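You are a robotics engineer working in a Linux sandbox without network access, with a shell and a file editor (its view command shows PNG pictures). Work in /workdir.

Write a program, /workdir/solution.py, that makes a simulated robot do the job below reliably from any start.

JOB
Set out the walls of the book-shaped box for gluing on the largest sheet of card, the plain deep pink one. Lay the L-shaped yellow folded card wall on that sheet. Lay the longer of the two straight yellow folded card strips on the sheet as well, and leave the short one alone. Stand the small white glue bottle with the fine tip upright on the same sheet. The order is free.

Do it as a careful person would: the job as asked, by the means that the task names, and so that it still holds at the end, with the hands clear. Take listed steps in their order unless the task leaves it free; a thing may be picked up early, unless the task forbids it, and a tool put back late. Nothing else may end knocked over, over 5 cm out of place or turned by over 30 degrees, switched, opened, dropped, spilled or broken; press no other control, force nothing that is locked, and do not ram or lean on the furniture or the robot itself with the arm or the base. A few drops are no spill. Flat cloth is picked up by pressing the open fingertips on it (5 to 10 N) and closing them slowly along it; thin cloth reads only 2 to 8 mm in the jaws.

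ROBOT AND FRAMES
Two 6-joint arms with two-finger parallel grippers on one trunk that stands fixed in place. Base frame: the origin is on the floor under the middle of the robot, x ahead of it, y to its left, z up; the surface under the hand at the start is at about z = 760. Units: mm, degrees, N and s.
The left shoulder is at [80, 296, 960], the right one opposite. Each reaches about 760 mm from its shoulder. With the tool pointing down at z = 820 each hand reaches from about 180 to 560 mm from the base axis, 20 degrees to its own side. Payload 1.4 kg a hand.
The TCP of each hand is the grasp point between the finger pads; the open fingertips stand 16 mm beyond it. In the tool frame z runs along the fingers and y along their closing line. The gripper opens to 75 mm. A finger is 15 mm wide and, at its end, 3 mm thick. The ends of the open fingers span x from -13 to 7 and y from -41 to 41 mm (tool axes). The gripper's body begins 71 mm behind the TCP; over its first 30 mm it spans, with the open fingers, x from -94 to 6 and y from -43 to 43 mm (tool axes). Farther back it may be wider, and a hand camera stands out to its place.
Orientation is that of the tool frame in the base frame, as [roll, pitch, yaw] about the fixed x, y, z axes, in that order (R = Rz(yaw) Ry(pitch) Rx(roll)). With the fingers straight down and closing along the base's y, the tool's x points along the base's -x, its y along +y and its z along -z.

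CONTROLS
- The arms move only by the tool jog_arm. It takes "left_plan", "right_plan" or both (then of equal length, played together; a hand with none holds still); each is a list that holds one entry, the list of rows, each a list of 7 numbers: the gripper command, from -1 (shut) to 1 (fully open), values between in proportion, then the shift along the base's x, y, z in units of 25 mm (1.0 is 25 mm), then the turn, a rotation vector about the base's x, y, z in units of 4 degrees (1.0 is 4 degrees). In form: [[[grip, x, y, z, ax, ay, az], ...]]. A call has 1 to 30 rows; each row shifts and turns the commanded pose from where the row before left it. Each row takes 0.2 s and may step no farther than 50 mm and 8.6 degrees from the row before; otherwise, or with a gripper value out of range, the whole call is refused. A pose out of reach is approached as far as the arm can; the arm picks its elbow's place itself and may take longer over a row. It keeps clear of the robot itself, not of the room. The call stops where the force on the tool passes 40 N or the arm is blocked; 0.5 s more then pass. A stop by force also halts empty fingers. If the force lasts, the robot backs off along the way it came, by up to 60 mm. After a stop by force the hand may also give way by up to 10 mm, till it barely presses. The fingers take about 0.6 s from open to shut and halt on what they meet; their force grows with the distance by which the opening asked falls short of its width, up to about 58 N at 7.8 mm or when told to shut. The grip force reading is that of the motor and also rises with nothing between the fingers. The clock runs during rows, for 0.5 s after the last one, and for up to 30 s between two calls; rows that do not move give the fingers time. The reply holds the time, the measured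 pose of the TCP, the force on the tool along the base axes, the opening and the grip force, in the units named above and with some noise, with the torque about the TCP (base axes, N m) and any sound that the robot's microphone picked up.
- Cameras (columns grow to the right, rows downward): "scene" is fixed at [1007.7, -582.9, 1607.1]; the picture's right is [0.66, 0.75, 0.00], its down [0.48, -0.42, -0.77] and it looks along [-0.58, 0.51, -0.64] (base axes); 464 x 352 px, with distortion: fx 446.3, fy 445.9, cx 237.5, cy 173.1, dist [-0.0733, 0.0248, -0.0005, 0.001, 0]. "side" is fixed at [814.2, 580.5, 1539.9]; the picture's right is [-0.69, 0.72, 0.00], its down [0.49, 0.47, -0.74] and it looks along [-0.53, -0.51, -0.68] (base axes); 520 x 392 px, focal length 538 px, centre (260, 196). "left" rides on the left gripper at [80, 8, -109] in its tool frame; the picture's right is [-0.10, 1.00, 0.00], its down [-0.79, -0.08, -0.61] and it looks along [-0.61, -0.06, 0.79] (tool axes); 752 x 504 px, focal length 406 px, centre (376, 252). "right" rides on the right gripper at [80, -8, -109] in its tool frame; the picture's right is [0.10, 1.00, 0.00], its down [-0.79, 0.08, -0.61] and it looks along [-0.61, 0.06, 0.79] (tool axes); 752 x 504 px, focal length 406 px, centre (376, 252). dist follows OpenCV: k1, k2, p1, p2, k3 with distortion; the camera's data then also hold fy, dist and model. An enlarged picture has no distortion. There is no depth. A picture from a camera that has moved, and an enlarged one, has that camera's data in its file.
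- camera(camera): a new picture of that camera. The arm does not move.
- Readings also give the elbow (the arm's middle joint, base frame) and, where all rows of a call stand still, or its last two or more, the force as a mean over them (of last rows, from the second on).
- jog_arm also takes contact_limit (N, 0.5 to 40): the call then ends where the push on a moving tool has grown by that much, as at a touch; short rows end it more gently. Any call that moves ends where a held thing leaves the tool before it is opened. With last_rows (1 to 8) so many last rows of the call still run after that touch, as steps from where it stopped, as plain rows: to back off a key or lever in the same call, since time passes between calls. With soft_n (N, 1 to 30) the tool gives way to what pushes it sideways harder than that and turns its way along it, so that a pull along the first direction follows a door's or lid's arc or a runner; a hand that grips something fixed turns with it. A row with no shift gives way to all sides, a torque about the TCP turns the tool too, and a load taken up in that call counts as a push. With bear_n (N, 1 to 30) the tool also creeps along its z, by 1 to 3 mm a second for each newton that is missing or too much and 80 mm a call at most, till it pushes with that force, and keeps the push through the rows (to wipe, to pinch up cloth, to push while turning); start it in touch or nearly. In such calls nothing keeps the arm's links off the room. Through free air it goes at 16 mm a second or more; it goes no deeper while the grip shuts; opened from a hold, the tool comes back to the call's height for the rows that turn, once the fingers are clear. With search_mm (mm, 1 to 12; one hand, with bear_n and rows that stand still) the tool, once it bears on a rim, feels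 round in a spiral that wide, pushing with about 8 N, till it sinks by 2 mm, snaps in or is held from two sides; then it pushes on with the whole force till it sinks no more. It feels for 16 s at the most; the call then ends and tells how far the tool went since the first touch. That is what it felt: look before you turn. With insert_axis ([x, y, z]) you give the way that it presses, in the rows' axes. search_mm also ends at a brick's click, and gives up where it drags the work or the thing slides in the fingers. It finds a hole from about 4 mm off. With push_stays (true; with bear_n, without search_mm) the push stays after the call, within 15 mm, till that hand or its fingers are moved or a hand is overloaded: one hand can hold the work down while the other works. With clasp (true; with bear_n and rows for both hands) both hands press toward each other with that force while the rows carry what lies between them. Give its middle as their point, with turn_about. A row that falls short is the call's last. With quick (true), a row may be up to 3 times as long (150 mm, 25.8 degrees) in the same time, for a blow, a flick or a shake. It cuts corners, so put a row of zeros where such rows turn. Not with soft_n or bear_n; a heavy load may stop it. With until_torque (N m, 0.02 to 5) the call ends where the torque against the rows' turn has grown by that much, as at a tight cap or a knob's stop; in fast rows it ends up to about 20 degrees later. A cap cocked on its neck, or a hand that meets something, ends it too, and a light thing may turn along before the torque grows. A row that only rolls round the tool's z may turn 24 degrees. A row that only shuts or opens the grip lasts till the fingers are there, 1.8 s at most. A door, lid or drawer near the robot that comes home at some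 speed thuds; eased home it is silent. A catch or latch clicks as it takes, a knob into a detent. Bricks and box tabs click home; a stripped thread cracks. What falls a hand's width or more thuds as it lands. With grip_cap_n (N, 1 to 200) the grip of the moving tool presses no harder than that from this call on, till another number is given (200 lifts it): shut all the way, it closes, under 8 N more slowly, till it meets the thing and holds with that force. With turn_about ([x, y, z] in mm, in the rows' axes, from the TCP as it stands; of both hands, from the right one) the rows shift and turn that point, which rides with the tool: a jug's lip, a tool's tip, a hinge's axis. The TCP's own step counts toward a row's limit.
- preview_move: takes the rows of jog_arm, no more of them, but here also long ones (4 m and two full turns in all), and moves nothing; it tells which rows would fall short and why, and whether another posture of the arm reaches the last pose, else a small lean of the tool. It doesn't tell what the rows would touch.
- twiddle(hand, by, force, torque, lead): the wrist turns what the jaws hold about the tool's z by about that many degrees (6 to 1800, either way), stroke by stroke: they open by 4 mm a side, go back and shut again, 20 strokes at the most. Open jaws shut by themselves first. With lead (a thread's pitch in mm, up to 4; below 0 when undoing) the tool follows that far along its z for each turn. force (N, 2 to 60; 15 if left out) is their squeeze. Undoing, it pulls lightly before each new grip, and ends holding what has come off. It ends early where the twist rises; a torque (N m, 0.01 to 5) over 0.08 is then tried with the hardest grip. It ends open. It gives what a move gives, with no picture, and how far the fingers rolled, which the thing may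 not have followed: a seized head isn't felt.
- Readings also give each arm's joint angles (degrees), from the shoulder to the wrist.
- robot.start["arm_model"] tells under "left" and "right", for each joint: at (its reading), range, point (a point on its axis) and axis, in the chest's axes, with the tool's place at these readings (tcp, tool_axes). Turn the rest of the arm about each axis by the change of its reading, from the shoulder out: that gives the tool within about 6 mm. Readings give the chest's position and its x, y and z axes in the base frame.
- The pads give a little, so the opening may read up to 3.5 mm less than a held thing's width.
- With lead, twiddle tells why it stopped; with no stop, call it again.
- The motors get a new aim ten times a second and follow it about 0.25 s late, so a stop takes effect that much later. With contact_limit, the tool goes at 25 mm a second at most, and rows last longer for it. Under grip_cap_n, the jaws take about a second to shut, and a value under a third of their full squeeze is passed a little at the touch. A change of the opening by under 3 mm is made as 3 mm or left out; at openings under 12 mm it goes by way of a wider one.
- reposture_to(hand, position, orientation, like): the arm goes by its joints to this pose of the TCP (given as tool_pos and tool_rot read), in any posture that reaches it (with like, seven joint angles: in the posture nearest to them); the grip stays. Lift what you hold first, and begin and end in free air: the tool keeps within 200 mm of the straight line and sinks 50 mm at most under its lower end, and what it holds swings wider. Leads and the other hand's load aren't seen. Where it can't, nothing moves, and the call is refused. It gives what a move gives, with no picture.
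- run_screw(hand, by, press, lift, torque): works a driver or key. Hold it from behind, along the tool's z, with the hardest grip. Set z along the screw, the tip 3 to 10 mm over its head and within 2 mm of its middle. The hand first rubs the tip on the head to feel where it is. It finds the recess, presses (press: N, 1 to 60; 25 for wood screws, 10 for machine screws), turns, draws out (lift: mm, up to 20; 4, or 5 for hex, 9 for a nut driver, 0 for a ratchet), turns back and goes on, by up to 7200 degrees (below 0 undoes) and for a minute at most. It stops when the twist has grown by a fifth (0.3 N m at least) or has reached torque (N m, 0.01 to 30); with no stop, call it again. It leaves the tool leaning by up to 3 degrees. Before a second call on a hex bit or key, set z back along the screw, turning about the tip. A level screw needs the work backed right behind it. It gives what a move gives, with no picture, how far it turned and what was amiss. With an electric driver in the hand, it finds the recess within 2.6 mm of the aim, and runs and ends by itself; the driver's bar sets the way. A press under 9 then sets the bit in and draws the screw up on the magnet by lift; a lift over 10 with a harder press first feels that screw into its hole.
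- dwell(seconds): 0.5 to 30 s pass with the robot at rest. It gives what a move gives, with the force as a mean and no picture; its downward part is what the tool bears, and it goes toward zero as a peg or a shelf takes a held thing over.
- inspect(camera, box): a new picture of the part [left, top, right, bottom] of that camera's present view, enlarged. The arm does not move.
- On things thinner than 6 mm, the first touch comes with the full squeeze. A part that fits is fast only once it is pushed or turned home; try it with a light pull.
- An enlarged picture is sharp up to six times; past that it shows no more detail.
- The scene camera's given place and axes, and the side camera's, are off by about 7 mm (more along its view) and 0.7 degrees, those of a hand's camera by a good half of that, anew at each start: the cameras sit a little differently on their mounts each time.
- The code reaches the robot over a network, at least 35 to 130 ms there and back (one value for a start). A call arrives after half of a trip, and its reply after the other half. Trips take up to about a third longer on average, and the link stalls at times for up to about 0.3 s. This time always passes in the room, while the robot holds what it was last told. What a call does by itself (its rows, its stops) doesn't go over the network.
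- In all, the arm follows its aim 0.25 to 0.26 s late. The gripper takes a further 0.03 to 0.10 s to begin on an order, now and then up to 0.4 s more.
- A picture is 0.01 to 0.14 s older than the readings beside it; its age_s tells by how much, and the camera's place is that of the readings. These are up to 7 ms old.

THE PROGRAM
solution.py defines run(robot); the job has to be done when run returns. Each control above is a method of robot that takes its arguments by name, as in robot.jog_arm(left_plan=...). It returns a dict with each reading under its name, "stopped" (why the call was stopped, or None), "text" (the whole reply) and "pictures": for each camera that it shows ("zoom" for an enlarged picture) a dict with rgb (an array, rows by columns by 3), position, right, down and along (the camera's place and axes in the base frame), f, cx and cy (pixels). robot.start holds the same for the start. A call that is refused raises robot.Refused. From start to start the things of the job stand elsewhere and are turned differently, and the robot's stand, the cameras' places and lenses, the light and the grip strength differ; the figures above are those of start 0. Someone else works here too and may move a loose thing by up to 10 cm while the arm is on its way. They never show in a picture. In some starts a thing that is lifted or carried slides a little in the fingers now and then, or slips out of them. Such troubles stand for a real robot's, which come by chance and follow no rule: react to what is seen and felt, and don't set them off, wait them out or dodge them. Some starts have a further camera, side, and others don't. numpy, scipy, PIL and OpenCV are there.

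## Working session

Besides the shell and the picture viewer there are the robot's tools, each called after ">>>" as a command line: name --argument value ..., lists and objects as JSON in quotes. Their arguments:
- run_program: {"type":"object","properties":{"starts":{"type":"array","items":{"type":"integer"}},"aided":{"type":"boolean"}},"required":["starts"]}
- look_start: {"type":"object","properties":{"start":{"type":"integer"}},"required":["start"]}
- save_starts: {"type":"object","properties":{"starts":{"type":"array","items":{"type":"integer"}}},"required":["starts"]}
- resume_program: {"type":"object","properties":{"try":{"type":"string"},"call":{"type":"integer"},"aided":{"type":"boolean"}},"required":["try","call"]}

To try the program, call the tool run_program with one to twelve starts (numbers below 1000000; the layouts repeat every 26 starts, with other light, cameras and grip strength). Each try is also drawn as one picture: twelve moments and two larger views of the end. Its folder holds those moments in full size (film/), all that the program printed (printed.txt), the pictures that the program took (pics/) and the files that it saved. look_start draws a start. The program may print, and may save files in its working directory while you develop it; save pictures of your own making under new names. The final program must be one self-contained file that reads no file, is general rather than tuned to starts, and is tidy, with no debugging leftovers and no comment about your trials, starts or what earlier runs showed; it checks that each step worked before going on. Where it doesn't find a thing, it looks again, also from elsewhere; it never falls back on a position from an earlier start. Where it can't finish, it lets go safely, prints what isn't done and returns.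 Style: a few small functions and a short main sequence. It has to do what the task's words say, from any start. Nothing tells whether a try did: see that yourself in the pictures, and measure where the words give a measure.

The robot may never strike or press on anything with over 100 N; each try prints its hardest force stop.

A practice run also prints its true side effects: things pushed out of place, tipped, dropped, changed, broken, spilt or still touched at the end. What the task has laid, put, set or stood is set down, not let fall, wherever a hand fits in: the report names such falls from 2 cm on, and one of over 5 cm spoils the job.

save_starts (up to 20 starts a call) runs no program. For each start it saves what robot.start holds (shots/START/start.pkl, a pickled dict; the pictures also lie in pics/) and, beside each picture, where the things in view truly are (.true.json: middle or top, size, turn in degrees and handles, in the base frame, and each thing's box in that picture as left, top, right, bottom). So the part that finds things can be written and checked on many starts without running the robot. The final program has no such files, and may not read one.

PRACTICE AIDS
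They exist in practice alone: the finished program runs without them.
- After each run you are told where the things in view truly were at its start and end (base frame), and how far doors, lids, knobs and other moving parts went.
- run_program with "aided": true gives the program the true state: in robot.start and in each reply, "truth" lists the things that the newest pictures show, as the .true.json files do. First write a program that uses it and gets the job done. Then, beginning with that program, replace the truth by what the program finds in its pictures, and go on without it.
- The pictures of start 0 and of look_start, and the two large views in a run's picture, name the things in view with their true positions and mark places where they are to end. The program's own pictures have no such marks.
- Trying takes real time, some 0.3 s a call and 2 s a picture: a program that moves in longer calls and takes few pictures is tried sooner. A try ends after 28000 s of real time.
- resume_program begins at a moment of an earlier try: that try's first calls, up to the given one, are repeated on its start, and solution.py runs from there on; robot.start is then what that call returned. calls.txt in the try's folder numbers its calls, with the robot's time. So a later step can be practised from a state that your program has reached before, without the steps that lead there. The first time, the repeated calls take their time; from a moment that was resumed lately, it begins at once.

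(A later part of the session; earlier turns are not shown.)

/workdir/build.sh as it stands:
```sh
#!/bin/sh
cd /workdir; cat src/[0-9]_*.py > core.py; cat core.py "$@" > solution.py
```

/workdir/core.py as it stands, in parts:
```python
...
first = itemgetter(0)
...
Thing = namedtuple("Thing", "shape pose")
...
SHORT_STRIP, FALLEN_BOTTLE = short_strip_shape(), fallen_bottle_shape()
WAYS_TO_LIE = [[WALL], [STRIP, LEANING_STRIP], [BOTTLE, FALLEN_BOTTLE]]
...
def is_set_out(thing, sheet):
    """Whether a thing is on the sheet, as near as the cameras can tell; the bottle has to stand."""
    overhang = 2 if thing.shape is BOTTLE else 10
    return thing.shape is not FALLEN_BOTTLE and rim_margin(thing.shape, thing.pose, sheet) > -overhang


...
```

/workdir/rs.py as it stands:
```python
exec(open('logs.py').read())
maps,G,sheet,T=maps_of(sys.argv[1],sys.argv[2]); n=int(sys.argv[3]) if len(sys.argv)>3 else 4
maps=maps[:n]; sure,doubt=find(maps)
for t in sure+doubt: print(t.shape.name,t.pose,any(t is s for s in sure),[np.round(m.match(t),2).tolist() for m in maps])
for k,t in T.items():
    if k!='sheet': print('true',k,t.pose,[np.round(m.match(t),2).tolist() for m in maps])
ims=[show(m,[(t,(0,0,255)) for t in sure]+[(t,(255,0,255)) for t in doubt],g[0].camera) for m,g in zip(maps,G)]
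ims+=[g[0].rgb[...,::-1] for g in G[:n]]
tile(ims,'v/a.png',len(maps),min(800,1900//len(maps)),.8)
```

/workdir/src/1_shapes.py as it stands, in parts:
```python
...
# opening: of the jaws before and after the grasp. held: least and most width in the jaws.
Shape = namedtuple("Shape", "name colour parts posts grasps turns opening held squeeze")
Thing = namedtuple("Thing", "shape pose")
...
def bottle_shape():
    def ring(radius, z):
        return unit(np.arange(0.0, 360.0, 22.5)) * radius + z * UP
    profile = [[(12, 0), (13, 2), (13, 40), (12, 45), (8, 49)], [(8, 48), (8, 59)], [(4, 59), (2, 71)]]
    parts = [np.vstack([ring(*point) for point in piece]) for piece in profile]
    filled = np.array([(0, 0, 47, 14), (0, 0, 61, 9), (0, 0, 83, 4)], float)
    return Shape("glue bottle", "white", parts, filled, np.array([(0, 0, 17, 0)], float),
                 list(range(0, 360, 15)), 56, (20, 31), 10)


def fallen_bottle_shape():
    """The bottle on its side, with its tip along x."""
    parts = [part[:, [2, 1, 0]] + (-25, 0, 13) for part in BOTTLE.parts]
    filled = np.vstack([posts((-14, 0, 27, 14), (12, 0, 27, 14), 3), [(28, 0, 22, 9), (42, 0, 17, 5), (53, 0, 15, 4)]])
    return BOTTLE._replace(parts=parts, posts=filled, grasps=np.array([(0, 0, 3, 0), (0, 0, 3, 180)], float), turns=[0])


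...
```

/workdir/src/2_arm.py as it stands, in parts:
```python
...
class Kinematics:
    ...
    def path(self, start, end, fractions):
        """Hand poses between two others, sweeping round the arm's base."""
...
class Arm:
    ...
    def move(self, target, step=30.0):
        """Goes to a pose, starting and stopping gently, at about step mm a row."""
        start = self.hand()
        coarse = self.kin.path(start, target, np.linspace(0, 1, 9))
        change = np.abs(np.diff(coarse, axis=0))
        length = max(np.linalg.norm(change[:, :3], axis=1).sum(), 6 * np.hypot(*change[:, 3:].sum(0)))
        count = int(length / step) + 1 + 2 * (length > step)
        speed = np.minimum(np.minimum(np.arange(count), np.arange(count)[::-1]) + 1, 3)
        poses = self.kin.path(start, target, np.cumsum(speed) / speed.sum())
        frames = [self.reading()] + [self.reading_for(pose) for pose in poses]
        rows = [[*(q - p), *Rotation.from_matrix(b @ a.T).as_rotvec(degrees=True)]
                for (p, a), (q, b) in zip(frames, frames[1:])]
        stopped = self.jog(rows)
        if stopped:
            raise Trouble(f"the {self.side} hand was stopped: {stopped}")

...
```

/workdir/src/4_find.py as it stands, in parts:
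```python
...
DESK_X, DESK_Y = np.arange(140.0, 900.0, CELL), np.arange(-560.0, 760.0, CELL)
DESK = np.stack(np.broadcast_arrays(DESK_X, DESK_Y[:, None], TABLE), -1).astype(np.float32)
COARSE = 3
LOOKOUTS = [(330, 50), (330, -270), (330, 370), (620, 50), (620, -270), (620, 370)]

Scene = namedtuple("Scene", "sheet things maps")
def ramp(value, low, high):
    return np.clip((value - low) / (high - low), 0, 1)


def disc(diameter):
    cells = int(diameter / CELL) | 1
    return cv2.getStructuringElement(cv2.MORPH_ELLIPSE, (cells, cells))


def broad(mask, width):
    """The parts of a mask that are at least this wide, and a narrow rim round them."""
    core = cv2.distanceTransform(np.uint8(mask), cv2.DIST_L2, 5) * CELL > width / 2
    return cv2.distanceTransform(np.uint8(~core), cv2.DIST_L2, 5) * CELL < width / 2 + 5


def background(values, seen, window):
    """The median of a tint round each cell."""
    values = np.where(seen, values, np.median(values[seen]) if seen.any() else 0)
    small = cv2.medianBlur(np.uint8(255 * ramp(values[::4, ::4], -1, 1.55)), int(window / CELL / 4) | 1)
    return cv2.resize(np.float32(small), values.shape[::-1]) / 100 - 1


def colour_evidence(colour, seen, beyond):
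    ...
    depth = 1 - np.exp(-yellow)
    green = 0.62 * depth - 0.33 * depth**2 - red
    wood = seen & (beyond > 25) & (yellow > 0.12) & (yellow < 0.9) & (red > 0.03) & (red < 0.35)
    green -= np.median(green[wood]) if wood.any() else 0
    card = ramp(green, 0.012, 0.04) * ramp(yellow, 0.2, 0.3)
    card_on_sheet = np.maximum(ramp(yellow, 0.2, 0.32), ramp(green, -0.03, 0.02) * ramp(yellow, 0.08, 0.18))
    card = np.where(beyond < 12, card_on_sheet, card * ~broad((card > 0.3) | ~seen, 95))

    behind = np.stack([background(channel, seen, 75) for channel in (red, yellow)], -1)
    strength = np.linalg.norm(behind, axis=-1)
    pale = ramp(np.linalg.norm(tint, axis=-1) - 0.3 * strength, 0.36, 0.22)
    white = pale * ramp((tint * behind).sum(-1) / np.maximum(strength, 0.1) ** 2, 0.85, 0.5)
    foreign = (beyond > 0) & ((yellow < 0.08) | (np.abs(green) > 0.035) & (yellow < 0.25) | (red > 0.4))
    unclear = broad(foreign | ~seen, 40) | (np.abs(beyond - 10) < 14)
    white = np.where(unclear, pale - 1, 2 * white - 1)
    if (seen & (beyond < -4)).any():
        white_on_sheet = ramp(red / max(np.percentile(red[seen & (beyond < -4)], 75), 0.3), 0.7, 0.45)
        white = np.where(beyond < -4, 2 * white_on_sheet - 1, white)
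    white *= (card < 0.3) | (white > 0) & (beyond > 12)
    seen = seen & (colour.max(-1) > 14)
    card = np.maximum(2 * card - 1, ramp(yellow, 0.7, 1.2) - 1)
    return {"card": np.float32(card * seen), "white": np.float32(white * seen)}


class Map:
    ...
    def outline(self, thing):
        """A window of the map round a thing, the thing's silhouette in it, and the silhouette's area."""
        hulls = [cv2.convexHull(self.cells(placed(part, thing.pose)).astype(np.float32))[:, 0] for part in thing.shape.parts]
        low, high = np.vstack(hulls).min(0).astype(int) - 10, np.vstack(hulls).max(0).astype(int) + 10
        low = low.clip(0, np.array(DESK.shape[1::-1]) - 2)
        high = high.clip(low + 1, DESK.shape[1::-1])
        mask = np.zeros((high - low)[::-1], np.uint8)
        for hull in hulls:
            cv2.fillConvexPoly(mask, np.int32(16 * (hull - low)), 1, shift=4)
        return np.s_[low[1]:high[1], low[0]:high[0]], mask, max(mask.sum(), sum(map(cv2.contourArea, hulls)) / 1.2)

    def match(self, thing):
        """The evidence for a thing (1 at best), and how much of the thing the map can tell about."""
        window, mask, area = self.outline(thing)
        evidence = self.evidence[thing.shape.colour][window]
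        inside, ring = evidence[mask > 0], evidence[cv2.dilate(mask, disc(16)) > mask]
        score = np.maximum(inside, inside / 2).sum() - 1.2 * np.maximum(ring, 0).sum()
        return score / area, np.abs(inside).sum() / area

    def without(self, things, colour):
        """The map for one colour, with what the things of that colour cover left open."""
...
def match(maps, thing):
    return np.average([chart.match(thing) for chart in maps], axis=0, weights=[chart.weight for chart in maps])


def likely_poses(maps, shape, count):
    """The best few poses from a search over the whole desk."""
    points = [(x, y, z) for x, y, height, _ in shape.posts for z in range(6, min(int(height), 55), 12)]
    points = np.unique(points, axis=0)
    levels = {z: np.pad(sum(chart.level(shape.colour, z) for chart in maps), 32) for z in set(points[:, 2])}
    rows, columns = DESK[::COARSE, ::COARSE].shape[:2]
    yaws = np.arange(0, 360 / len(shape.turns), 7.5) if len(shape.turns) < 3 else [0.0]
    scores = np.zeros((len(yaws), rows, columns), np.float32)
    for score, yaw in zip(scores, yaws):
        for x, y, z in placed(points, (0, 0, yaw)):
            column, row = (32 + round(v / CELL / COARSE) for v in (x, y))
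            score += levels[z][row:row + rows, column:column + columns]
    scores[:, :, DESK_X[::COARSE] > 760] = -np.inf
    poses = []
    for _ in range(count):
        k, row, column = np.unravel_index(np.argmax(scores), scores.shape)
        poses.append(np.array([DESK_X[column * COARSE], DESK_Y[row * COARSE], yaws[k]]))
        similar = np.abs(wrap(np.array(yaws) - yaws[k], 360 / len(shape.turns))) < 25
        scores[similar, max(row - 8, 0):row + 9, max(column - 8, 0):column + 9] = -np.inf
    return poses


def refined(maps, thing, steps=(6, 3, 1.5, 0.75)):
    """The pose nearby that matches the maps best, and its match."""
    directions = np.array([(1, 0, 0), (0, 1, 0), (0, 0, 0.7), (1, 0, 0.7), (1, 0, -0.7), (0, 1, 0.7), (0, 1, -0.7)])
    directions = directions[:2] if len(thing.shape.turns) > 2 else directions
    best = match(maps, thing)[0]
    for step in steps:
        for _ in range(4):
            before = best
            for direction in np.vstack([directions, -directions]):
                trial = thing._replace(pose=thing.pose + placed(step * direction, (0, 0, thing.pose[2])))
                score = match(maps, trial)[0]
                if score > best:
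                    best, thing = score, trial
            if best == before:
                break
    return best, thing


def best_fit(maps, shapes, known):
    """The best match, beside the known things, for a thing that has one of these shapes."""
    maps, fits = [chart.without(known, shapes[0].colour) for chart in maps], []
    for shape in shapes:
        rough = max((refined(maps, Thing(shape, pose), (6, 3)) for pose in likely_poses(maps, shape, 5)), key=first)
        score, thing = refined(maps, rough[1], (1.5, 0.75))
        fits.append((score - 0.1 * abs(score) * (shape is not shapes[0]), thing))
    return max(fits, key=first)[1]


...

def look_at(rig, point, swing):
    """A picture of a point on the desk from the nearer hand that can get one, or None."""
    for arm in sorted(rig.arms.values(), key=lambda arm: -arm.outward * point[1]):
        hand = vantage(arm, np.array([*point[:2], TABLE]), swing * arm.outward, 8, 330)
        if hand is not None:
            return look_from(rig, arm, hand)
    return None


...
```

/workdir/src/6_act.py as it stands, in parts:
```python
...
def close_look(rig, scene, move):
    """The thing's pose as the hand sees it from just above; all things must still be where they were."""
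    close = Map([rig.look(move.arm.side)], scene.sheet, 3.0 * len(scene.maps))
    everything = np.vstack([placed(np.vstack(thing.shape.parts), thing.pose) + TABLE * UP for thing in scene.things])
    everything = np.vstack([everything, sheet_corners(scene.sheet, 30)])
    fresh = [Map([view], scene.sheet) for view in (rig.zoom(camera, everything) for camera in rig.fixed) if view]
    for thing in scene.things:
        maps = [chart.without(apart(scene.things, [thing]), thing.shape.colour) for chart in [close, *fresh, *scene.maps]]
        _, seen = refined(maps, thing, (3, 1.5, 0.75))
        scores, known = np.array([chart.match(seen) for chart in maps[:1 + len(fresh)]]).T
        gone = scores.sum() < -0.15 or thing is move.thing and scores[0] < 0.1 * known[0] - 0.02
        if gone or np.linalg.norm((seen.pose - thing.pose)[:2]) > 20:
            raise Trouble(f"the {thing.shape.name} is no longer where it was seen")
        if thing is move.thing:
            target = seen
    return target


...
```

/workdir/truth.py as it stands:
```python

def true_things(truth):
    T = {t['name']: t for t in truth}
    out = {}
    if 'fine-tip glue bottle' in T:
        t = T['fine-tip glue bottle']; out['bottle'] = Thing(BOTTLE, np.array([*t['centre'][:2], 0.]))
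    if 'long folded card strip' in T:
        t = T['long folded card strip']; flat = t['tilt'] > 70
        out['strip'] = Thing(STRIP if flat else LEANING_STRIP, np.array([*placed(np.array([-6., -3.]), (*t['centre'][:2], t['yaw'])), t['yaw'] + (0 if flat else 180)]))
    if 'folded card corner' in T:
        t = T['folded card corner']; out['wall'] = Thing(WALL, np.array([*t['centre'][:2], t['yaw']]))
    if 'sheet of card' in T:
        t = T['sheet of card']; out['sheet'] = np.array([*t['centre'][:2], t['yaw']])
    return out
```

View /workdir/runs/009_start104/film.png

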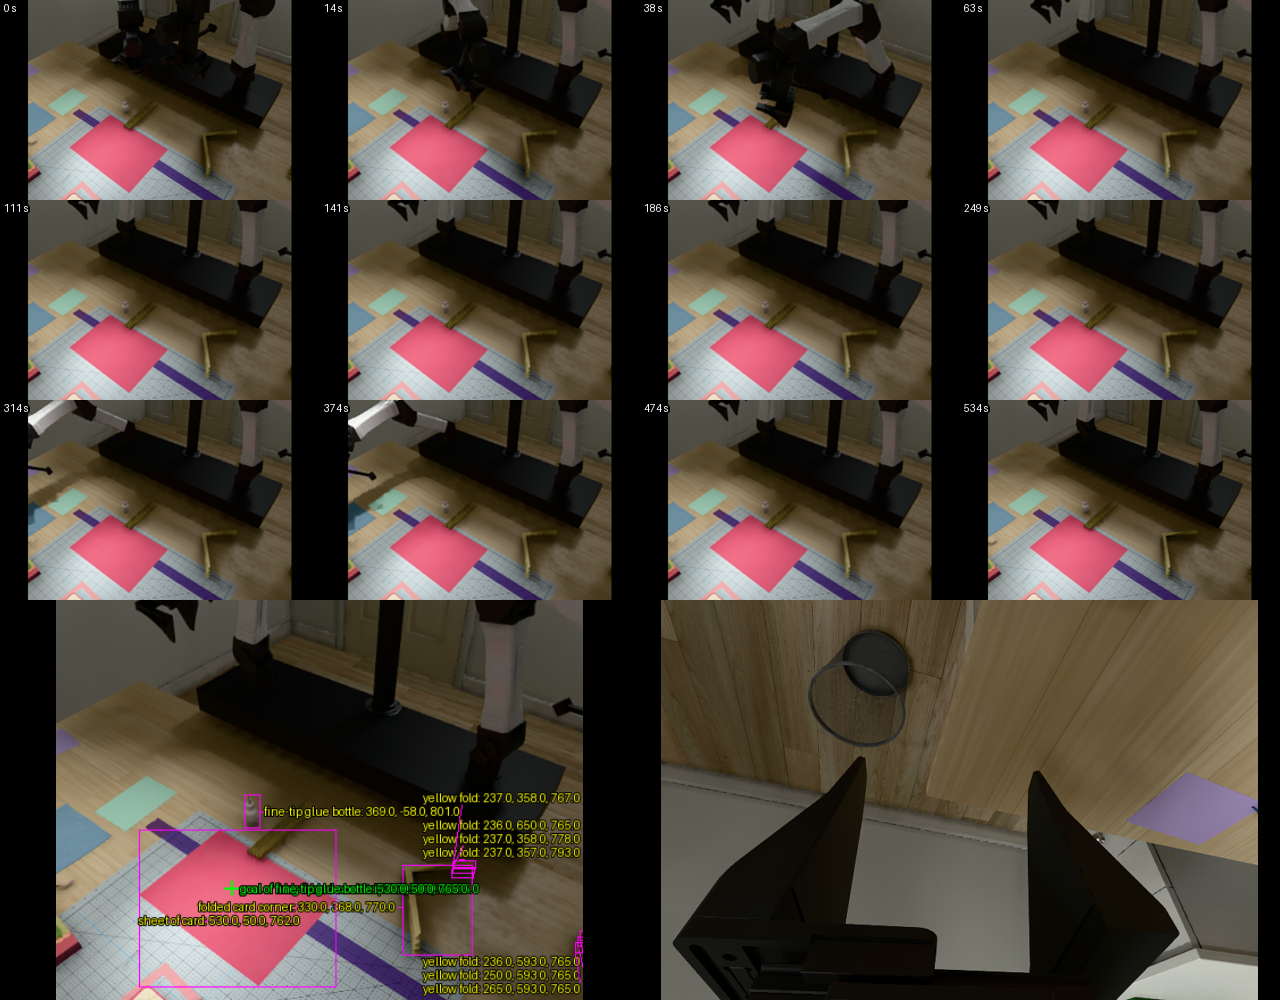

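```bash
cd /workdir && ./build.sh truth.py shadow.py; python rs.py 009_start104 survey0 5; cat dev.py tsurv.py crop.py tile.py
```

```text
L-shaped wall [314.2  74.5  90.3] True [[0.26, 0.45], [0.0, 0.0], [0.42, 0.78], [0.22, 0.68], [0.09, 0.63]]
long strip [353.   12.5   0.5] True [[0.88, 0.93], [0.0, 0.0], [0.79, 0.93], [0.86, 0.96], [0.85, 0.95]]
glue bottle [368. -56.   0.] True [[0.39, 0.83], [-0.01, 0.02], [0.15, 0.55], [0.14, 0.43], [0.53, 0.74]]
short strip [255.1 340.4 135.2] True [[0.37, 0.41], [0.0, 0.0], [0.0, 0.0], [0.0, 0.0], [0.0, 0.0]]
true bottle [372.4 -54.3  -0.3] [[0.42, 0.83], [-0.01, 0.01], [0.05, 0.53], [0.13, 0.46], [0.4, 0.79]]
true strip [353.8  13.8  -0.3] [[0.89, 0.93], [0.0, 0.0], [0.68, 0.92], [0.81, 0.94], [0.81, 0.93]]
true wall [335.7 371.9 124.7] [[0.71, 0.76], [0.34, 0.43], [0.0, 0.0], [-0.05, 0.1], [-0.04, 0.07]]
import pickle,json,glob,sys,time
exec(open('/workdir/core.py').read()); exec(open('/workdir/truth.py').read())
np.set_printoptions(precision=1,suppress=True,linewidth=200)
class Fake:
    def __init__(s,n): s.start=pickle.load(open(f'/workdir/shots/{n}/start.pkl','rb'))
def truth_of(n): return true_things([t for f in glob.glob(f'/workdir/shots/{n}/pics/*.true.json') for t in json.load(open(f))['things']])
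exec(open('logs.py').read())
import os
KEY = {'L': 'wall', 'l': 'strip', 'g': 'bottle','s':'short'}
for run in sys.argv[2:]:
    V=load(run,['survey'])
    for tag in dict.fromkeys(v.L['tag'] for v in V):
        if sys.argv[1]!='all' and tag not in sys.argv[1]: continue
        maps,G,sheet,T=maps_of(run,tag,V); nf=sum(not g[0].joints for g in G)
        sure,doubt=find(maps[:nf]); line=''
        for t in sure+doubt:
            k=KEY[t.shape.name[0]]; s=any(t is x for x in sure); rest=[m.without(apart(sure,[t]),t.shape.colour) for m in maps[:nf]]
            sc=' '.join('%.2f'%m.match(t)[0] for m in rest)
            if k=='short': line+=f'| short {sc} y{t.pose[1]:.0f} '; continue
            e=err(t,T[k]); e[2]=wrap(e[2],180) if k=='strip' else e[2]
            line+=f"| {k[0]}{'' if s else '?'}{'*' if t.shape is LEANING_STRIP or t.shape is FALLEN_BOTTLE else ''} {sc} {e.round() if abs(e).max()>5 else ''}"
        print(run[4:],tag[-1],line)
exec(open('logs.py').read())
ims=[]; key=sys.argv[1]; R=int(sys.argv[2])
for a in sys.argv[3:]:
    run,tag=a.split(':'); maps,G,sheet,T=maps_of(run,tag)
    for m,g in zip(maps,G):
        t=T[key]; c=m.cells(np.array([*t.pose[:2],30.])); 
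        col=np.zeros(DESK.shape,np.uint8)
        for v in g:
            px=v.project(DESK).astype(np.float32); ins=cv2.remap(v.open,px,None,0)>0; col[ins]=cv2.remap(v.rgb,px,None,1)[ins]
        e=m.evidence[t.shape.colour]; ev=np.dstack([(128+127*e)]*3).astype(np.uint8); w,mask,_=m.outline(t); ev[w][cv2.morphologyEx(mask,cv2.MORPH_GRADIENT,np.ones((2,2)))>0]=(0,0,255)
        for im in (col[...,::-1].copy(),ev):
            im=cv2.resize(cv2.getRectSubPix(im,(R,R),tuple(c)),(200,200),interpolation=cv2.INTER_CUBIC); cv2.putText(im,f'{run[9:]} {tag[-1]} {g[0].camera} %.2f'%m.match(t)[0],(2,12),0,.45,(0,255,0)); ims.append(im)
tile(ims,'v/a.png',10,190,.8)
import sys,cv2,numpy as np
def tile(files,out,cols=2,w=700,gam=0.6):
    ims=[]
    for f in files:
        im=cv2.imread(f) if isinstance(f,str) else f
        im=(255*(im/255.)**gam).astype(np.uint8)
        ims.append(cv2.resize(im,(w,int(im.shape[0]*w/im.shape[1])),interpolation=cv2.INTER_AREA if im.shape[1]>w else cv2.INTER_CUBIC))
        if isinstance(f,str): cv2.putText(ims[-1],f.split('/')[-1][:-4],(3,14),0,.5,(0,255,255),1)
    h=max(i.shape[0] for i in ims)
    ims=[np.pad(i,((0,h-i.shape[0]),(0,0),(0,0))) for i in ims]
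    while len(ims)%cols: ims.append(ims[0]*0)
    cv2.imwrite(out,np.vstack([np.hstack(ims[i:i+cols]) for i in range(0,len(ims),cols)]))
if __name__=='__main__':
    tile(sys.argv[4:],sys.argv[1],int(sys.argv[2]),int(sys.argv[3]))
```

View /workdir/v/a.png

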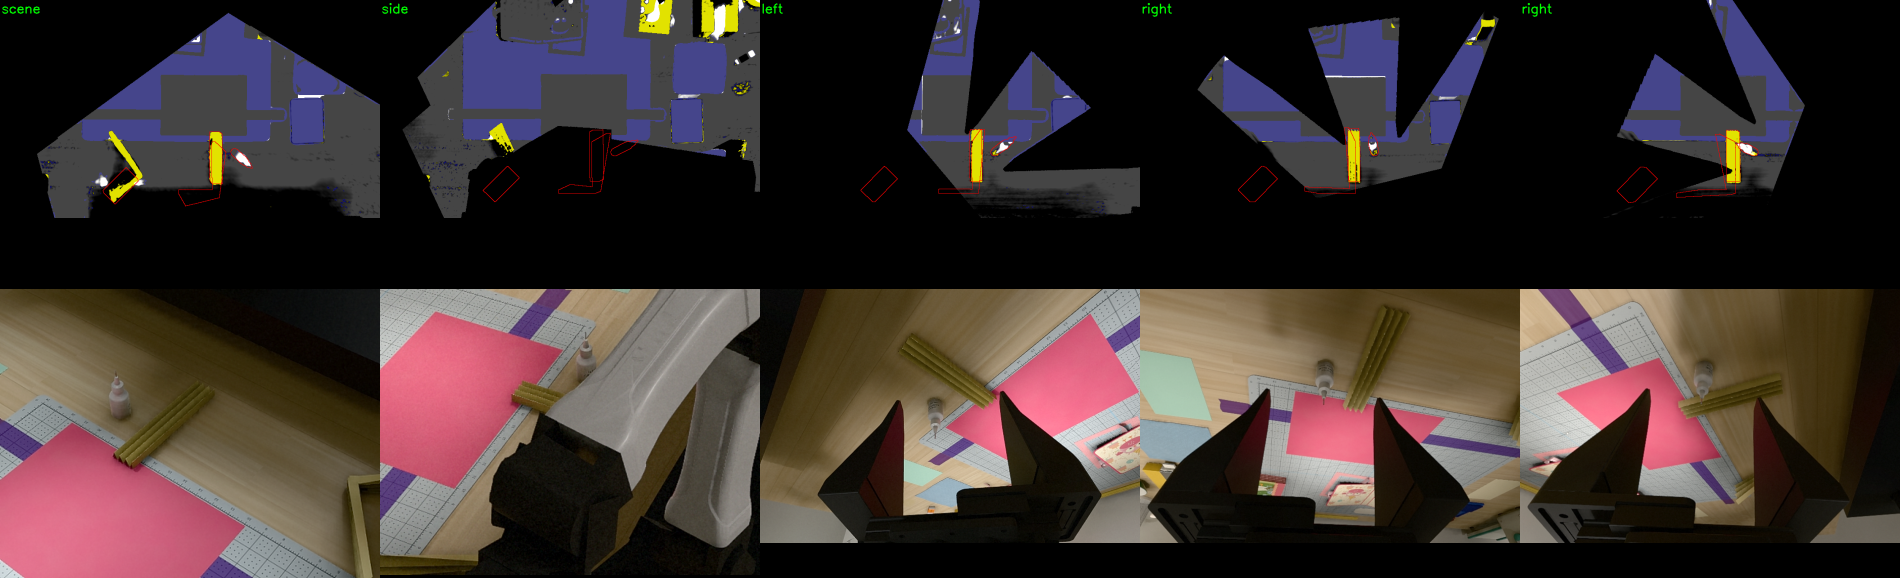

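```bash
cd /workdir && python - <<'E'
import re
def sub(f,a,b):
    s=open(f).read(); assert s.count(a)==1,(f,a,s.count(a)); open(f,'w').write(s.replace(a,b))
sub('src/2_arm.py','''        coarse = self.kin.path(start, target, np.linspace(0, 1, 9))
        change = np.abs(np.diff(coarse, axis=0))
        length = max(np.linalg.norm(change[:, :3], axis=1).sum(), 6 * np.hypot(*change[:, 3:].sum(0)))
''','''        change = np.diff(self.kin.path(start, target, np.linspace(0, 1, 9)), axis=0) * (1, 1, 1, 6, 6)
        length = 8 * max(np.linalg.norm(part, axis=1).max() for part in (change[:, :3], change[:, 3:]))
''')
sub('src/4_find.py','''COARSE = 3
''','''COARSE = 3
OUT_OF_REACH = np.hypot(DESK_X[::COARSE] - 80, np.abs(DESK_Y[::COARSE, None]) - 296) > 660
''')
sub('src/4_find.py','''    scores[:, :, DESK_X[::COARSE] > 760] = -np.inf
''','''    scores[:, OUT_OF_REACH] = -np.inf
''')
s=open('src/4_find.py').read()
a=s.index('def best_fit'); b=s.index('def look_at')
s=s[:a]+'''def confidence(maps, thing):
    """The share of the evidence that speaks for a thing; it stays low while little of it is seen."""
    scores, told = np.array([chart.match(thing) for chart in maps]).T
    return scores.sum() / (told.sum() + 0.6)


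def best_fit(maps, shapes):
    """The best match for a thing that has one of these shapes, most likely the first: (confidence, thing)."""
    fits = []
    for shape in shapes:
        rough = [refined(maps, Thing(shape, pose), (6, 3)) for pose in likely_poses(maps, shape, 5)]
        thing = refined(maps, max(rough, key=lambda thing: confidence(maps, thing)), (1.5, 0.75))
        fits.append((confidence(maps, thing) - 0.04 * (shape is not shapes[0]), thing))
    return max(fits, key=first)


def is_sure(maps, thing):
    """Whether a thing is seen from two places, and not gainsaid from others."""
    places = sum(chart.match(thing)[0] > 0.2 for chart in maps)
    return confidence(maps, thing) > 0.28 and places >= (1 if thing.shape is SHORT_STRIP else 2)


def find(maps):
    """The things that are sure, and guesses for the rest; the best match claims its evidence first.

    The short strip is sought too, so that it is neither taken for the long one nor touched.
    """
    sure, doubtful = [], []
    for colour in ("card", "white"):
        kinds, rest = [shapes for shapes in [*WAYS_TO_LIE, [SHORT_STRIP]] if shapes[0].colour == colour], maps
        while kinds:
            fits = [best_fit(rest, shapes) for shapes in kinds]
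            best = np.argmax([score for score, _ in fits])
            thing = fits[best][1]
            if is_sure(rest, thing):
                sure.append(thing)
            elif thing.shape is not SHORT_STRIP:
                doubtful.append(thing)
            rest = [chart.without([thing], colour) for chart in rest]
            del kinds[best]
    return sure, doubtful


'''+s[b:]
s=s.replace('''"""The pose nearby that matches the maps best, and its match."""''','''"""The pose nearby that matches the maps best."""''').replace('''    return best, thing
''','''    return thing
''')
open('src/4_find.py','w').write(s)
sub('src/6_act.py','_, seen = refined','seen = refined')
E
./build.sh truth.py shadow.py; time python rs.py 009_start104 survey0 5;  python rs.py 009_start104 survey1 4; (python tsurv.py all 008_start{0,2,19,20} 009_start{105,106,107} > /tmp/a.txt & python tsurv.py all 009_start{108,109,110,111,112,113,114} > /tmp/b.txt; wait; cat /tmp/a.txt /tmp/b.txt)
```

```text
long strip [350.   12.    0.5] True [[0.86, 0.93], [0.0, 0.0], [0.83, 0.94], [0.89, 0.95], [0.86, 0.95]]
L-shaped wall [334.7 372.4 124.9] True [[0.72, 0.77], [0.35, 0.42], [0.0, 0.0], [-0.05, 0.09], [-0.03, 0.07]]
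glue bottle [368. -56.   0.] True [[0.39, 0.83], [-0.01, 0.02], [0.15, 0.55], [0.14, 0.43], [0.53, 0.74]]
true bottle [372.4 -54.3  -0.3] [[0.42, 0.83], [-0.01, 0.01], [0.05, 0.53], [0.13, 0.46], [0.4, 0.79]]
true strip [353.8  13.8  -0.3] [[0.89, 0.93], [0.0, 0.0], [0.68, 0.92], [0.81, 0.94], [0.81, 0.93]]
true wall [335.7 371.9 124.7] [[0.71, 0.76], [0.34, 0.43], [0.0, 0.0], [-0.05, 0.1], [-0.04, 0.07]]
long strip [351.5  10.9   0. ] True [[0.84, 0.93], [0.0, 0.0], [0.86, 0.92], [0.0, 0.0]]
L-shaped wall [334.1 371.9 125.3] True [[0.69, 0.76], [0.37, 0.43], [0.0, 0.0], [0.0, 0.0]]
glue bottle [ 565.  -300.7  276.3] False [[0.31, 0.36], [0.15, 0.19], [0.01, 0.13], [0.0, 0.0]]
true bottle [372.4 -54.3  -0.3] [[0.43, 0.83], [0.0, 0.0], [0.0, 0.51], [0.0, 0.0]]
true strip [353.7  13.8  -0.3] [[0.89, 0.94], [0.0, 0.0], [0.66, 0.92], [0.0, 0.0]]
true wall [335.7 371.9 124.7] [[0.7, 0.76], [0.35, 0.44], [0.0, 0.0], [0.0, 0.0]]
start0 0 | s 0.84 0.77 | w 0.69 0.56 | short 0.85 0.00 y661 | b* 0.30 0.39 [ 195. -246.  -84.]
start0 1 | s 0.86 0.76 | w 0.63 0.58 | short 0.83 0.00 y660 | b* 0.29 0.41 [  29. -259.  -85.]
start0 2 | s 0.75 0.74 | w 0.71 0.60 | short 0.81 0.00 y659 | b* 0.28 0.41 [  32. -259.  -86.]
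start0 3 | s 0.77 0.75 | w 0.70 0.71 | short 0.82 0.00 y659 | b* 0.30 0.40 [  33. -261.  -85.]
start2 0 | s 0.89 0.87 | short 0.91 0.00 y653 | w 0.39 0.47 | b 0.81 0.75 
start2 1 | w 0.51 0.61 | short 0.90 0.00 y653 | s 0.75 0.72 | b 0.81 0.74 
start2 2 | w 0.79 0.73 | s 0.77 0.75 | short 0.90 0.00 y651 | b 0.83 0.75 
start2 3 | w 0.79 0.73 | s 0.78 0.75 | short 0.90 0.00 y653 | b 0.75 0.43 
start19 0 | w 0.84 0.90 | s* 0.78 0.92 | short 0.10 0.86 y495 | b 0.41 0.41 
start19 1 | s 0.82 0.95 | w 0.85 0.89 | short 0.11 0.85 y495 | b 0.30 0.79 
start19 2 | w 0.86 0.90 | s 0.72 0.81 | short 0.10 0.86 y495 | b 0.30 0.79 
start19 3 | w 0.78 0.78 | s 0.66 0.81 | short 0.10 0.85 y495 | b 0.35 0.82 
start20 0 | s 0.81 0.85 | short 0.53 0.87 y592 | w 0.71 0.61 | b 0.79 0.64 
start20 1 | short 0.52 0.88 y592 | w 0.70 0.58 | s 0.69 0.77 | b 0.80 0.62 
start20 2 | short 0.53 0.88 y592 | w 0.71 0.57 | s 0.69 0.77 | b? -0.05 0.76 
start20 3 | w 0.81 0.83 | short 0.52 0.88 y592 | s 0.69 0.78 | b? -0.04 0.76 
start105 0 | s 0.94 0.84 | w 0.73 0.76 | short 0.28 0.90 y544 | b 0.47 0.45 
start105 1 | s 0.95 0.84 | w 0.74 0.75 | short 0.27 0.90 y544 | b 0.62 0.38 
start105 2 | w 0.73 0.76 | short 0.28 0.90 y544 | s 0.71 0.73 | b 0.60 0.38 
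start105 3 | w 0.79 0.82 | short 0.27 0.91 y544 | s 0.72 0.74 | b 0.62 0.39 
start106 0 | s 0.84 0.93 | w 0.68 0.44 | short 0.00 0.90 y655 | b 0.75 0.75 
start106 1 | s 0.71 0.84 | w 0.64 0.42 | short 0.00 0.90 y655 | b 0.75 0.76 
start106 2 | s 0.71 0.84 | short 0.00 0.89 y655 | w 0.63 0.42 | b 0.49 0.82 
start106 3 | w 0.72 0.76 | s 0.72 0.84 | short 0.00 0.90 y653 | b 0.55 0.82 
start107 0 | s 0.72 0.86 | w 0.62 0.72 | short 0.00 0.91 y599 | b? 0.54 0.17 
start107 1 | s 0.72 0.88 | w 0.56 0.71 | short 0.00 0.90 y599 | b? -0.17 0.80 
start107 2 | s 0.72 0.87 | w 0.85 0.83 | short 0.00 0.92 y599 | b? -0.15 0.79 
start107 3 | w 0.84 0.82 | s 0.72 0.90 | short 0.00 0.91 y601 | b? -0.14 0.78 
start108 0 | s 0.89 0.81 | w 0.72 0.76 | short 0.92 0.00 y498 | b* 0.33 0.33 [ 225. -140.  -82.]
start108 1 | s 0.89 0.82 | w 0.73 0.77 | short 0.92 0.00 y499 | b 0.75 0.33 
start108 2 | w 0.74 0.75 | s 0.82 0.68 | short 0.92 0.00 y498 | b* 0.33 0.33 [  50. -354.  -82.]
start108 3 | w 0.82 0.82 | s 0.82 0.63 | short 0.92 0.00 y498 | b 0.69 0.42 
start109 0 | s 0.88 0.74 | w 0.63 0.72 | short 0.00 0.88 y503 | b 0.45 0.70 
start109 1 | s 0.86 0.91 | w 0.67 0.72 | short 0.00 0.87 y505 | b 0.53 0.80 
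start109 2 | w 0.61 0.70 | s 0.72 0.78 | short 0.00 0.87 y503 | b 0.56 0.81 
start109 3 | w 0.83 0.74 | s 0.72 0.79 | short 0.00 0.88 y505 | b 0.59 0.78 
start110 0 | s 0.77 0.91 | w 0.69 0.71 | short 0.00 0.87 y601 | b 0.43 0.37 
start110 1 | s 0.80 0.91 | w 0.74 0.71 | short 0.00 0.88 y600 | b 0.33 0.80 
start110 2 | w 0.73 0.66 | s 0.68 0.84 | short 0.00 0.87 y602 | b 0.33 0.80 
start110 3 | w 0.77 0.78 | s 0.68 0.84 | short 0.00 0.88 y602 | b 0.38 0.80 
start111 0 | s 0.82 0.88 | short 0.86 0.82 y541 | w 0.81 0.79 | b 0.47 0.33 
start111 1 | short 0.86 0.83 y542 | w 0.85 0.73 | s 0.75 0.80 | b 0.44 0.36 
start112 0 | s 0.89 0.88 | short 0.86 0.60 y542 | w 0.60 0.66 | b* 0.28 0.29 [ 316. -147.  -82.]
start112 1 | s 0.88 0.90 | short 0.86 0.60 y542 | w 0.62 0.67 | b 0.73 0.42 
start112 2 | short 0.86 0.60 y542 | s 0.79 0.73 | w 0.47 0.58 | b 0.74 0.42 
start112 3 | short 0.86 0.60 y542 | w 0.73 0.82 | s 0.80 0.75 | b 0.72 0.45 
start113 0 | s 0.92 0.78 | w 0.74 0.63 | short 0.89 0.00 y497 | b 0.47 0.46 
start113 1 | w 0.80 0.71 | s 0.78 0.68 | short 0.88 0.00 y497 | b 0.46 0.48 
start113 2 | w 0.71 0.77 | s 0.80 0.68 | short 0.88 0.00 y497 | b 0.42 0.46 
start113 3 | w 0.71 0.77 | s 0.80 0.68 | short 0.87 0.00 y506 | b 0.69 0.68 
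start114 0 | w 0.81 0.89 | s 0.86 0.85 | short 0.00 0.88 y495 | b 0.68 0.80 
start114 1 | w 0.80 0.90 | s 0.73 0.79 | short 0.00 0.88 y496 | b 0.69 0.81 
start114 2 | w 0.78 0.89 | s 0.73 0.79 | short 0.00 0.87 y496 | b 0.51 0.84 
start114 3 | w 0.83 0.81 | s 0.76 0.81 | short 0.00 0.88 y498 | b 0.55 0.84 
real	0m6.590s
user	0m6.096s
sys	0m0.329s
```

```bash
cd /workdir && python crop.py bottle 90 009_start104:survey0 009_start107:survey0 009_start107:survey1 008_start20:survey2 009_start112:survey0 009_start108:survey0 009_start111:survey0 009_start110:survey1 008_start0:survey0 009_start105:survey1
```

```text
(no output)
```

View /workdir/v/a.png

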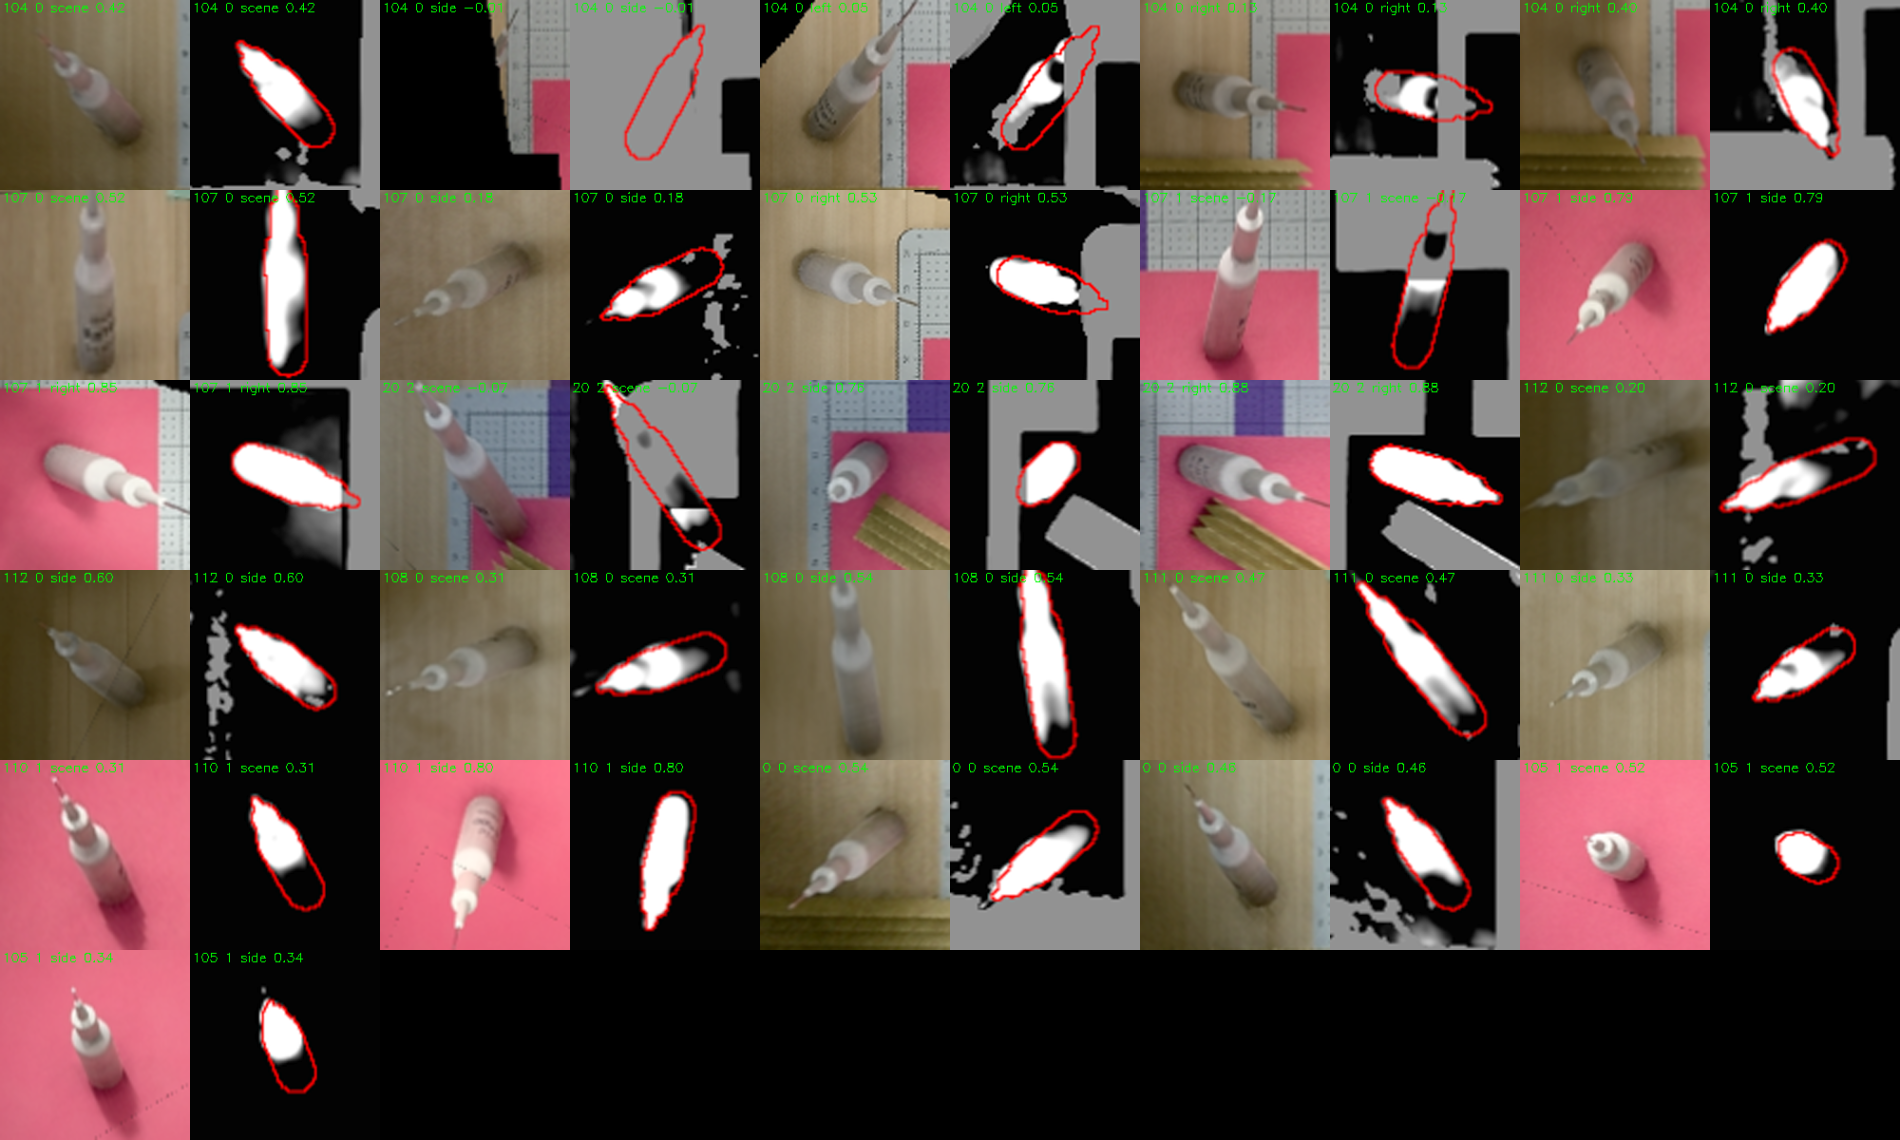

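```bash
cd /workdir && cat > sub.py <<'E'
def sub(f,a,b):
    f='/workdir/src/'+f if f[0].isdigit() else f
    s=open(f).read(); assert s.count(a)==1,(f,a,s.count(a)); open(f,'w').write(s.replace(a,b))
def between(f,a,b,new):
    f='/workdir/src/'+f if f[0].isdigit() else f
    s=open(f).read(); i=s.index(a); j=s.index(b,i) if b else len(s); open(f,'w').write(s[:i]+new+s[j:])
E
python - <<'E'
from sub import *
between('4_find.py','    behind = np.stack','    white = np.where(unclear','''    foreign = (beyond > 0) & ((yellow < 0.08) | (np.abs(green) > 0.035) & (yellow < 0.25) | (red > 0.4))
    unclear = broad(foreign | ~seen, 40) | (np.abs(beyond - 10) < 14)
    behind = np.stack([background(channel, ~unclear & (beyond > 0), 75) for channel in (red, yellow)], -1)
    strength = np.linalg.norm(behind, axis=-1)
    pale = ramp(np.linalg.norm(tint, axis=-1) - 0.3 * strength, 0.36, 0.22)
    white = pale * ramp((tint * behind).sum(-1) / np.maximum(strength, 0.1) ** 2, 0.85, 0.5)
''')
sub('4_find.py','''        for hull in hulls:
            cv2.fillConvexPoly(mask, np.int32(16 * (hull - low)), 1, shift=4)
        return np.s_[low[1]:high[1], low[0]:high[0]], mask, max(mask.sum(), sum(map(cv2.contourArea, hulls)) / 1.2)
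''','''        for count, hull in enumerate(hulls):
            cv2.fillConvexPoly(mask, np.int32(16 * (hull - low)), 1 if count < thing.shape.shaded else 2, shift=4)
        area = max(np.count_nonzero(mask), max(map(cv2.contourArea, hulls)))
        return np.s_[low[1]:high[1], low[0]:high[0]], mask, area
''')
sub('4_find.py','''        inside, ring = evidence[mask > 0], evidence[cv2.dilate(mask, disc(16)) > mask]
''','''        inside = np.where(mask > 1, evidence, np.maximum(evidence, 0))[mask > 0]
        ring = evidence[(cv2.dilate(mask, disc(16)) > 0) & (mask == 0)]
''')
sub('1_shapes.py','opening held squeeze")','opening held squeeze shaded", defaults=[0])')
sub('1_shapes.py','[[(12, 0), (13, 2), (13, 40), (12, 45), (8, 49)], [(8, 48)','[[(12, 0), (13, 2), (13, 30)], [(13, 30), (13, 40), (12, 45), (8, 49)], [(8, 48)')
sub('1_shapes.py','56, (20, 31), 10)','56, (20, 31), 10, 1)')
sub('1_shapes.py','float), turns=[0])','float), turns=[0], shaded=0)')
E
cat > ts.sh <<'E'
#!/bin/bash
# replay surveys in two processes
w=$1; shift; a=(); b=(); i=0; for r in "$@"; do if ((i++%2)); then b+=($r); else a+=($r); fi; done
OMP_NUM_THREADS=1 python tsurv.py $w ${a[@]} > /tmp/a.txt & OMP_NUM_THREADS=1 python tsurv.py $w ${b[@]} > /tmp/b.txt; wait; cat /tmp/a.txt /tmp/b.txt
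E
chmod +x ts.sh; ./build.sh truth.py shadow.py; python rs.py 009_start104 survey1 4; ./ts.sh all 008_start{0,2,19,20} 009_start{105,106,107,108,109,110,111,112,113,114} | awk -F'|' '{print $1, $NF}' | paste - - - -
```

```text
long strip [351.5  10.9   0. ] True [[0.84, 0.93], [0.0, 0.0], [0.86, 0.92], [0.0, 0.0]]
L-shaped wall [334.1 371.9 125.3] True [[0.69, 0.76], [0.37, 0.43], [0.0, 0.0], [0.0, 0.0]]
glue bottle [369.5 -57.5   0. ] True [[0.53, 0.64], [0.0, 0.0], [0.33, 0.4], [0.0, 0.0]]
true bottle [372.4 -54.3  -0.3] [[0.55, 0.6], [0.0, 0.0], [0.19, 0.35], [0.0, 0.0]]
true strip [353.7  13.8  -0.3] [[0.89, 0.94], [0.0, 0.0], [0.66, 0.92], [0.0, 0.0]]
true wall [335.7 371.9 124.7] [[0.7, 0.76], [0.35, 0.44], [0.0, 0.0], [0.0, 0.0]]
start0 0   b 0.65 0.59 	start0 1   b 0.76 0.43 	start0 2   b 0.75 0.44 	start0 3   b 0.73 0.45 
start19 0   b 0.43 0.53 	start19 1   b 0.47 0.85 	start19 2   b 0.49 0.84 	start19 3   b 0.51 0.87 
start105 0   b 0.60 0.55 	start105 1   b 0.72 0.55 	start105 2   b 0.72 0.55 	start105 3   b 0.73 0.55 
start107 0   b 0.61 0.35 	start107 1   b? 0.03 0.84 	start107 2   b? 0.05 0.84 	start107 3   b? 0.06 0.81 
start109 0   b 0.55 0.75 	start109 1   b 0.62 0.84 	start109 2   b 0.64 0.84 	start109 3   b 0.65 0.83 
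start111 0   b 0.54 0.46 	start111 1   b 0.52 0.46 	start113 0   b 0.55 0.58 	start113 1   b 0.55 0.59 
start113 2   b 0.51 0.58 	start113 3   b 0.75 0.74 	start2 0   b 0.82 0.79 	start2 1   b 0.82 0.79 
start2 2   b 0.83 0.80 	start2 3   b 0.79 0.59 	start20 0   b 0.82 0.72 	start20 1   b 0.82 0.70 
start20 2   b? 0.08 0.80 	start20 3   b? 0.08 0.80 	start106 0   b 0.79 0.79 	start106 1   b 0.80 0.79 
start106 2   b 0.63 0.85 	start106 3   b 0.65 0.85 	start108 0   b 0.45 0.62 	start108 1   b 0.80 0.49 
start108 2   b 0.79 0.48 	start108 3   b 0.75 0.56 	start110 0   b 0.54 0.52 	start110 1   b 0.51 0.84 
start110 2   b 0.51 0.83 	start110 3   b 0.53 0.83 	start112 0   b 0.36 0.68 	start112 1   b 0.78 0.58 
start112 2   b 0.79 0.58 	start112 3   b 0.77 0.60 	start114 0   b 0.73 0.81 	start114 1   b 0.74 0.83 
start114 2   b 0.59 0.87 	start114 3   b 0.62 0.87 		
```

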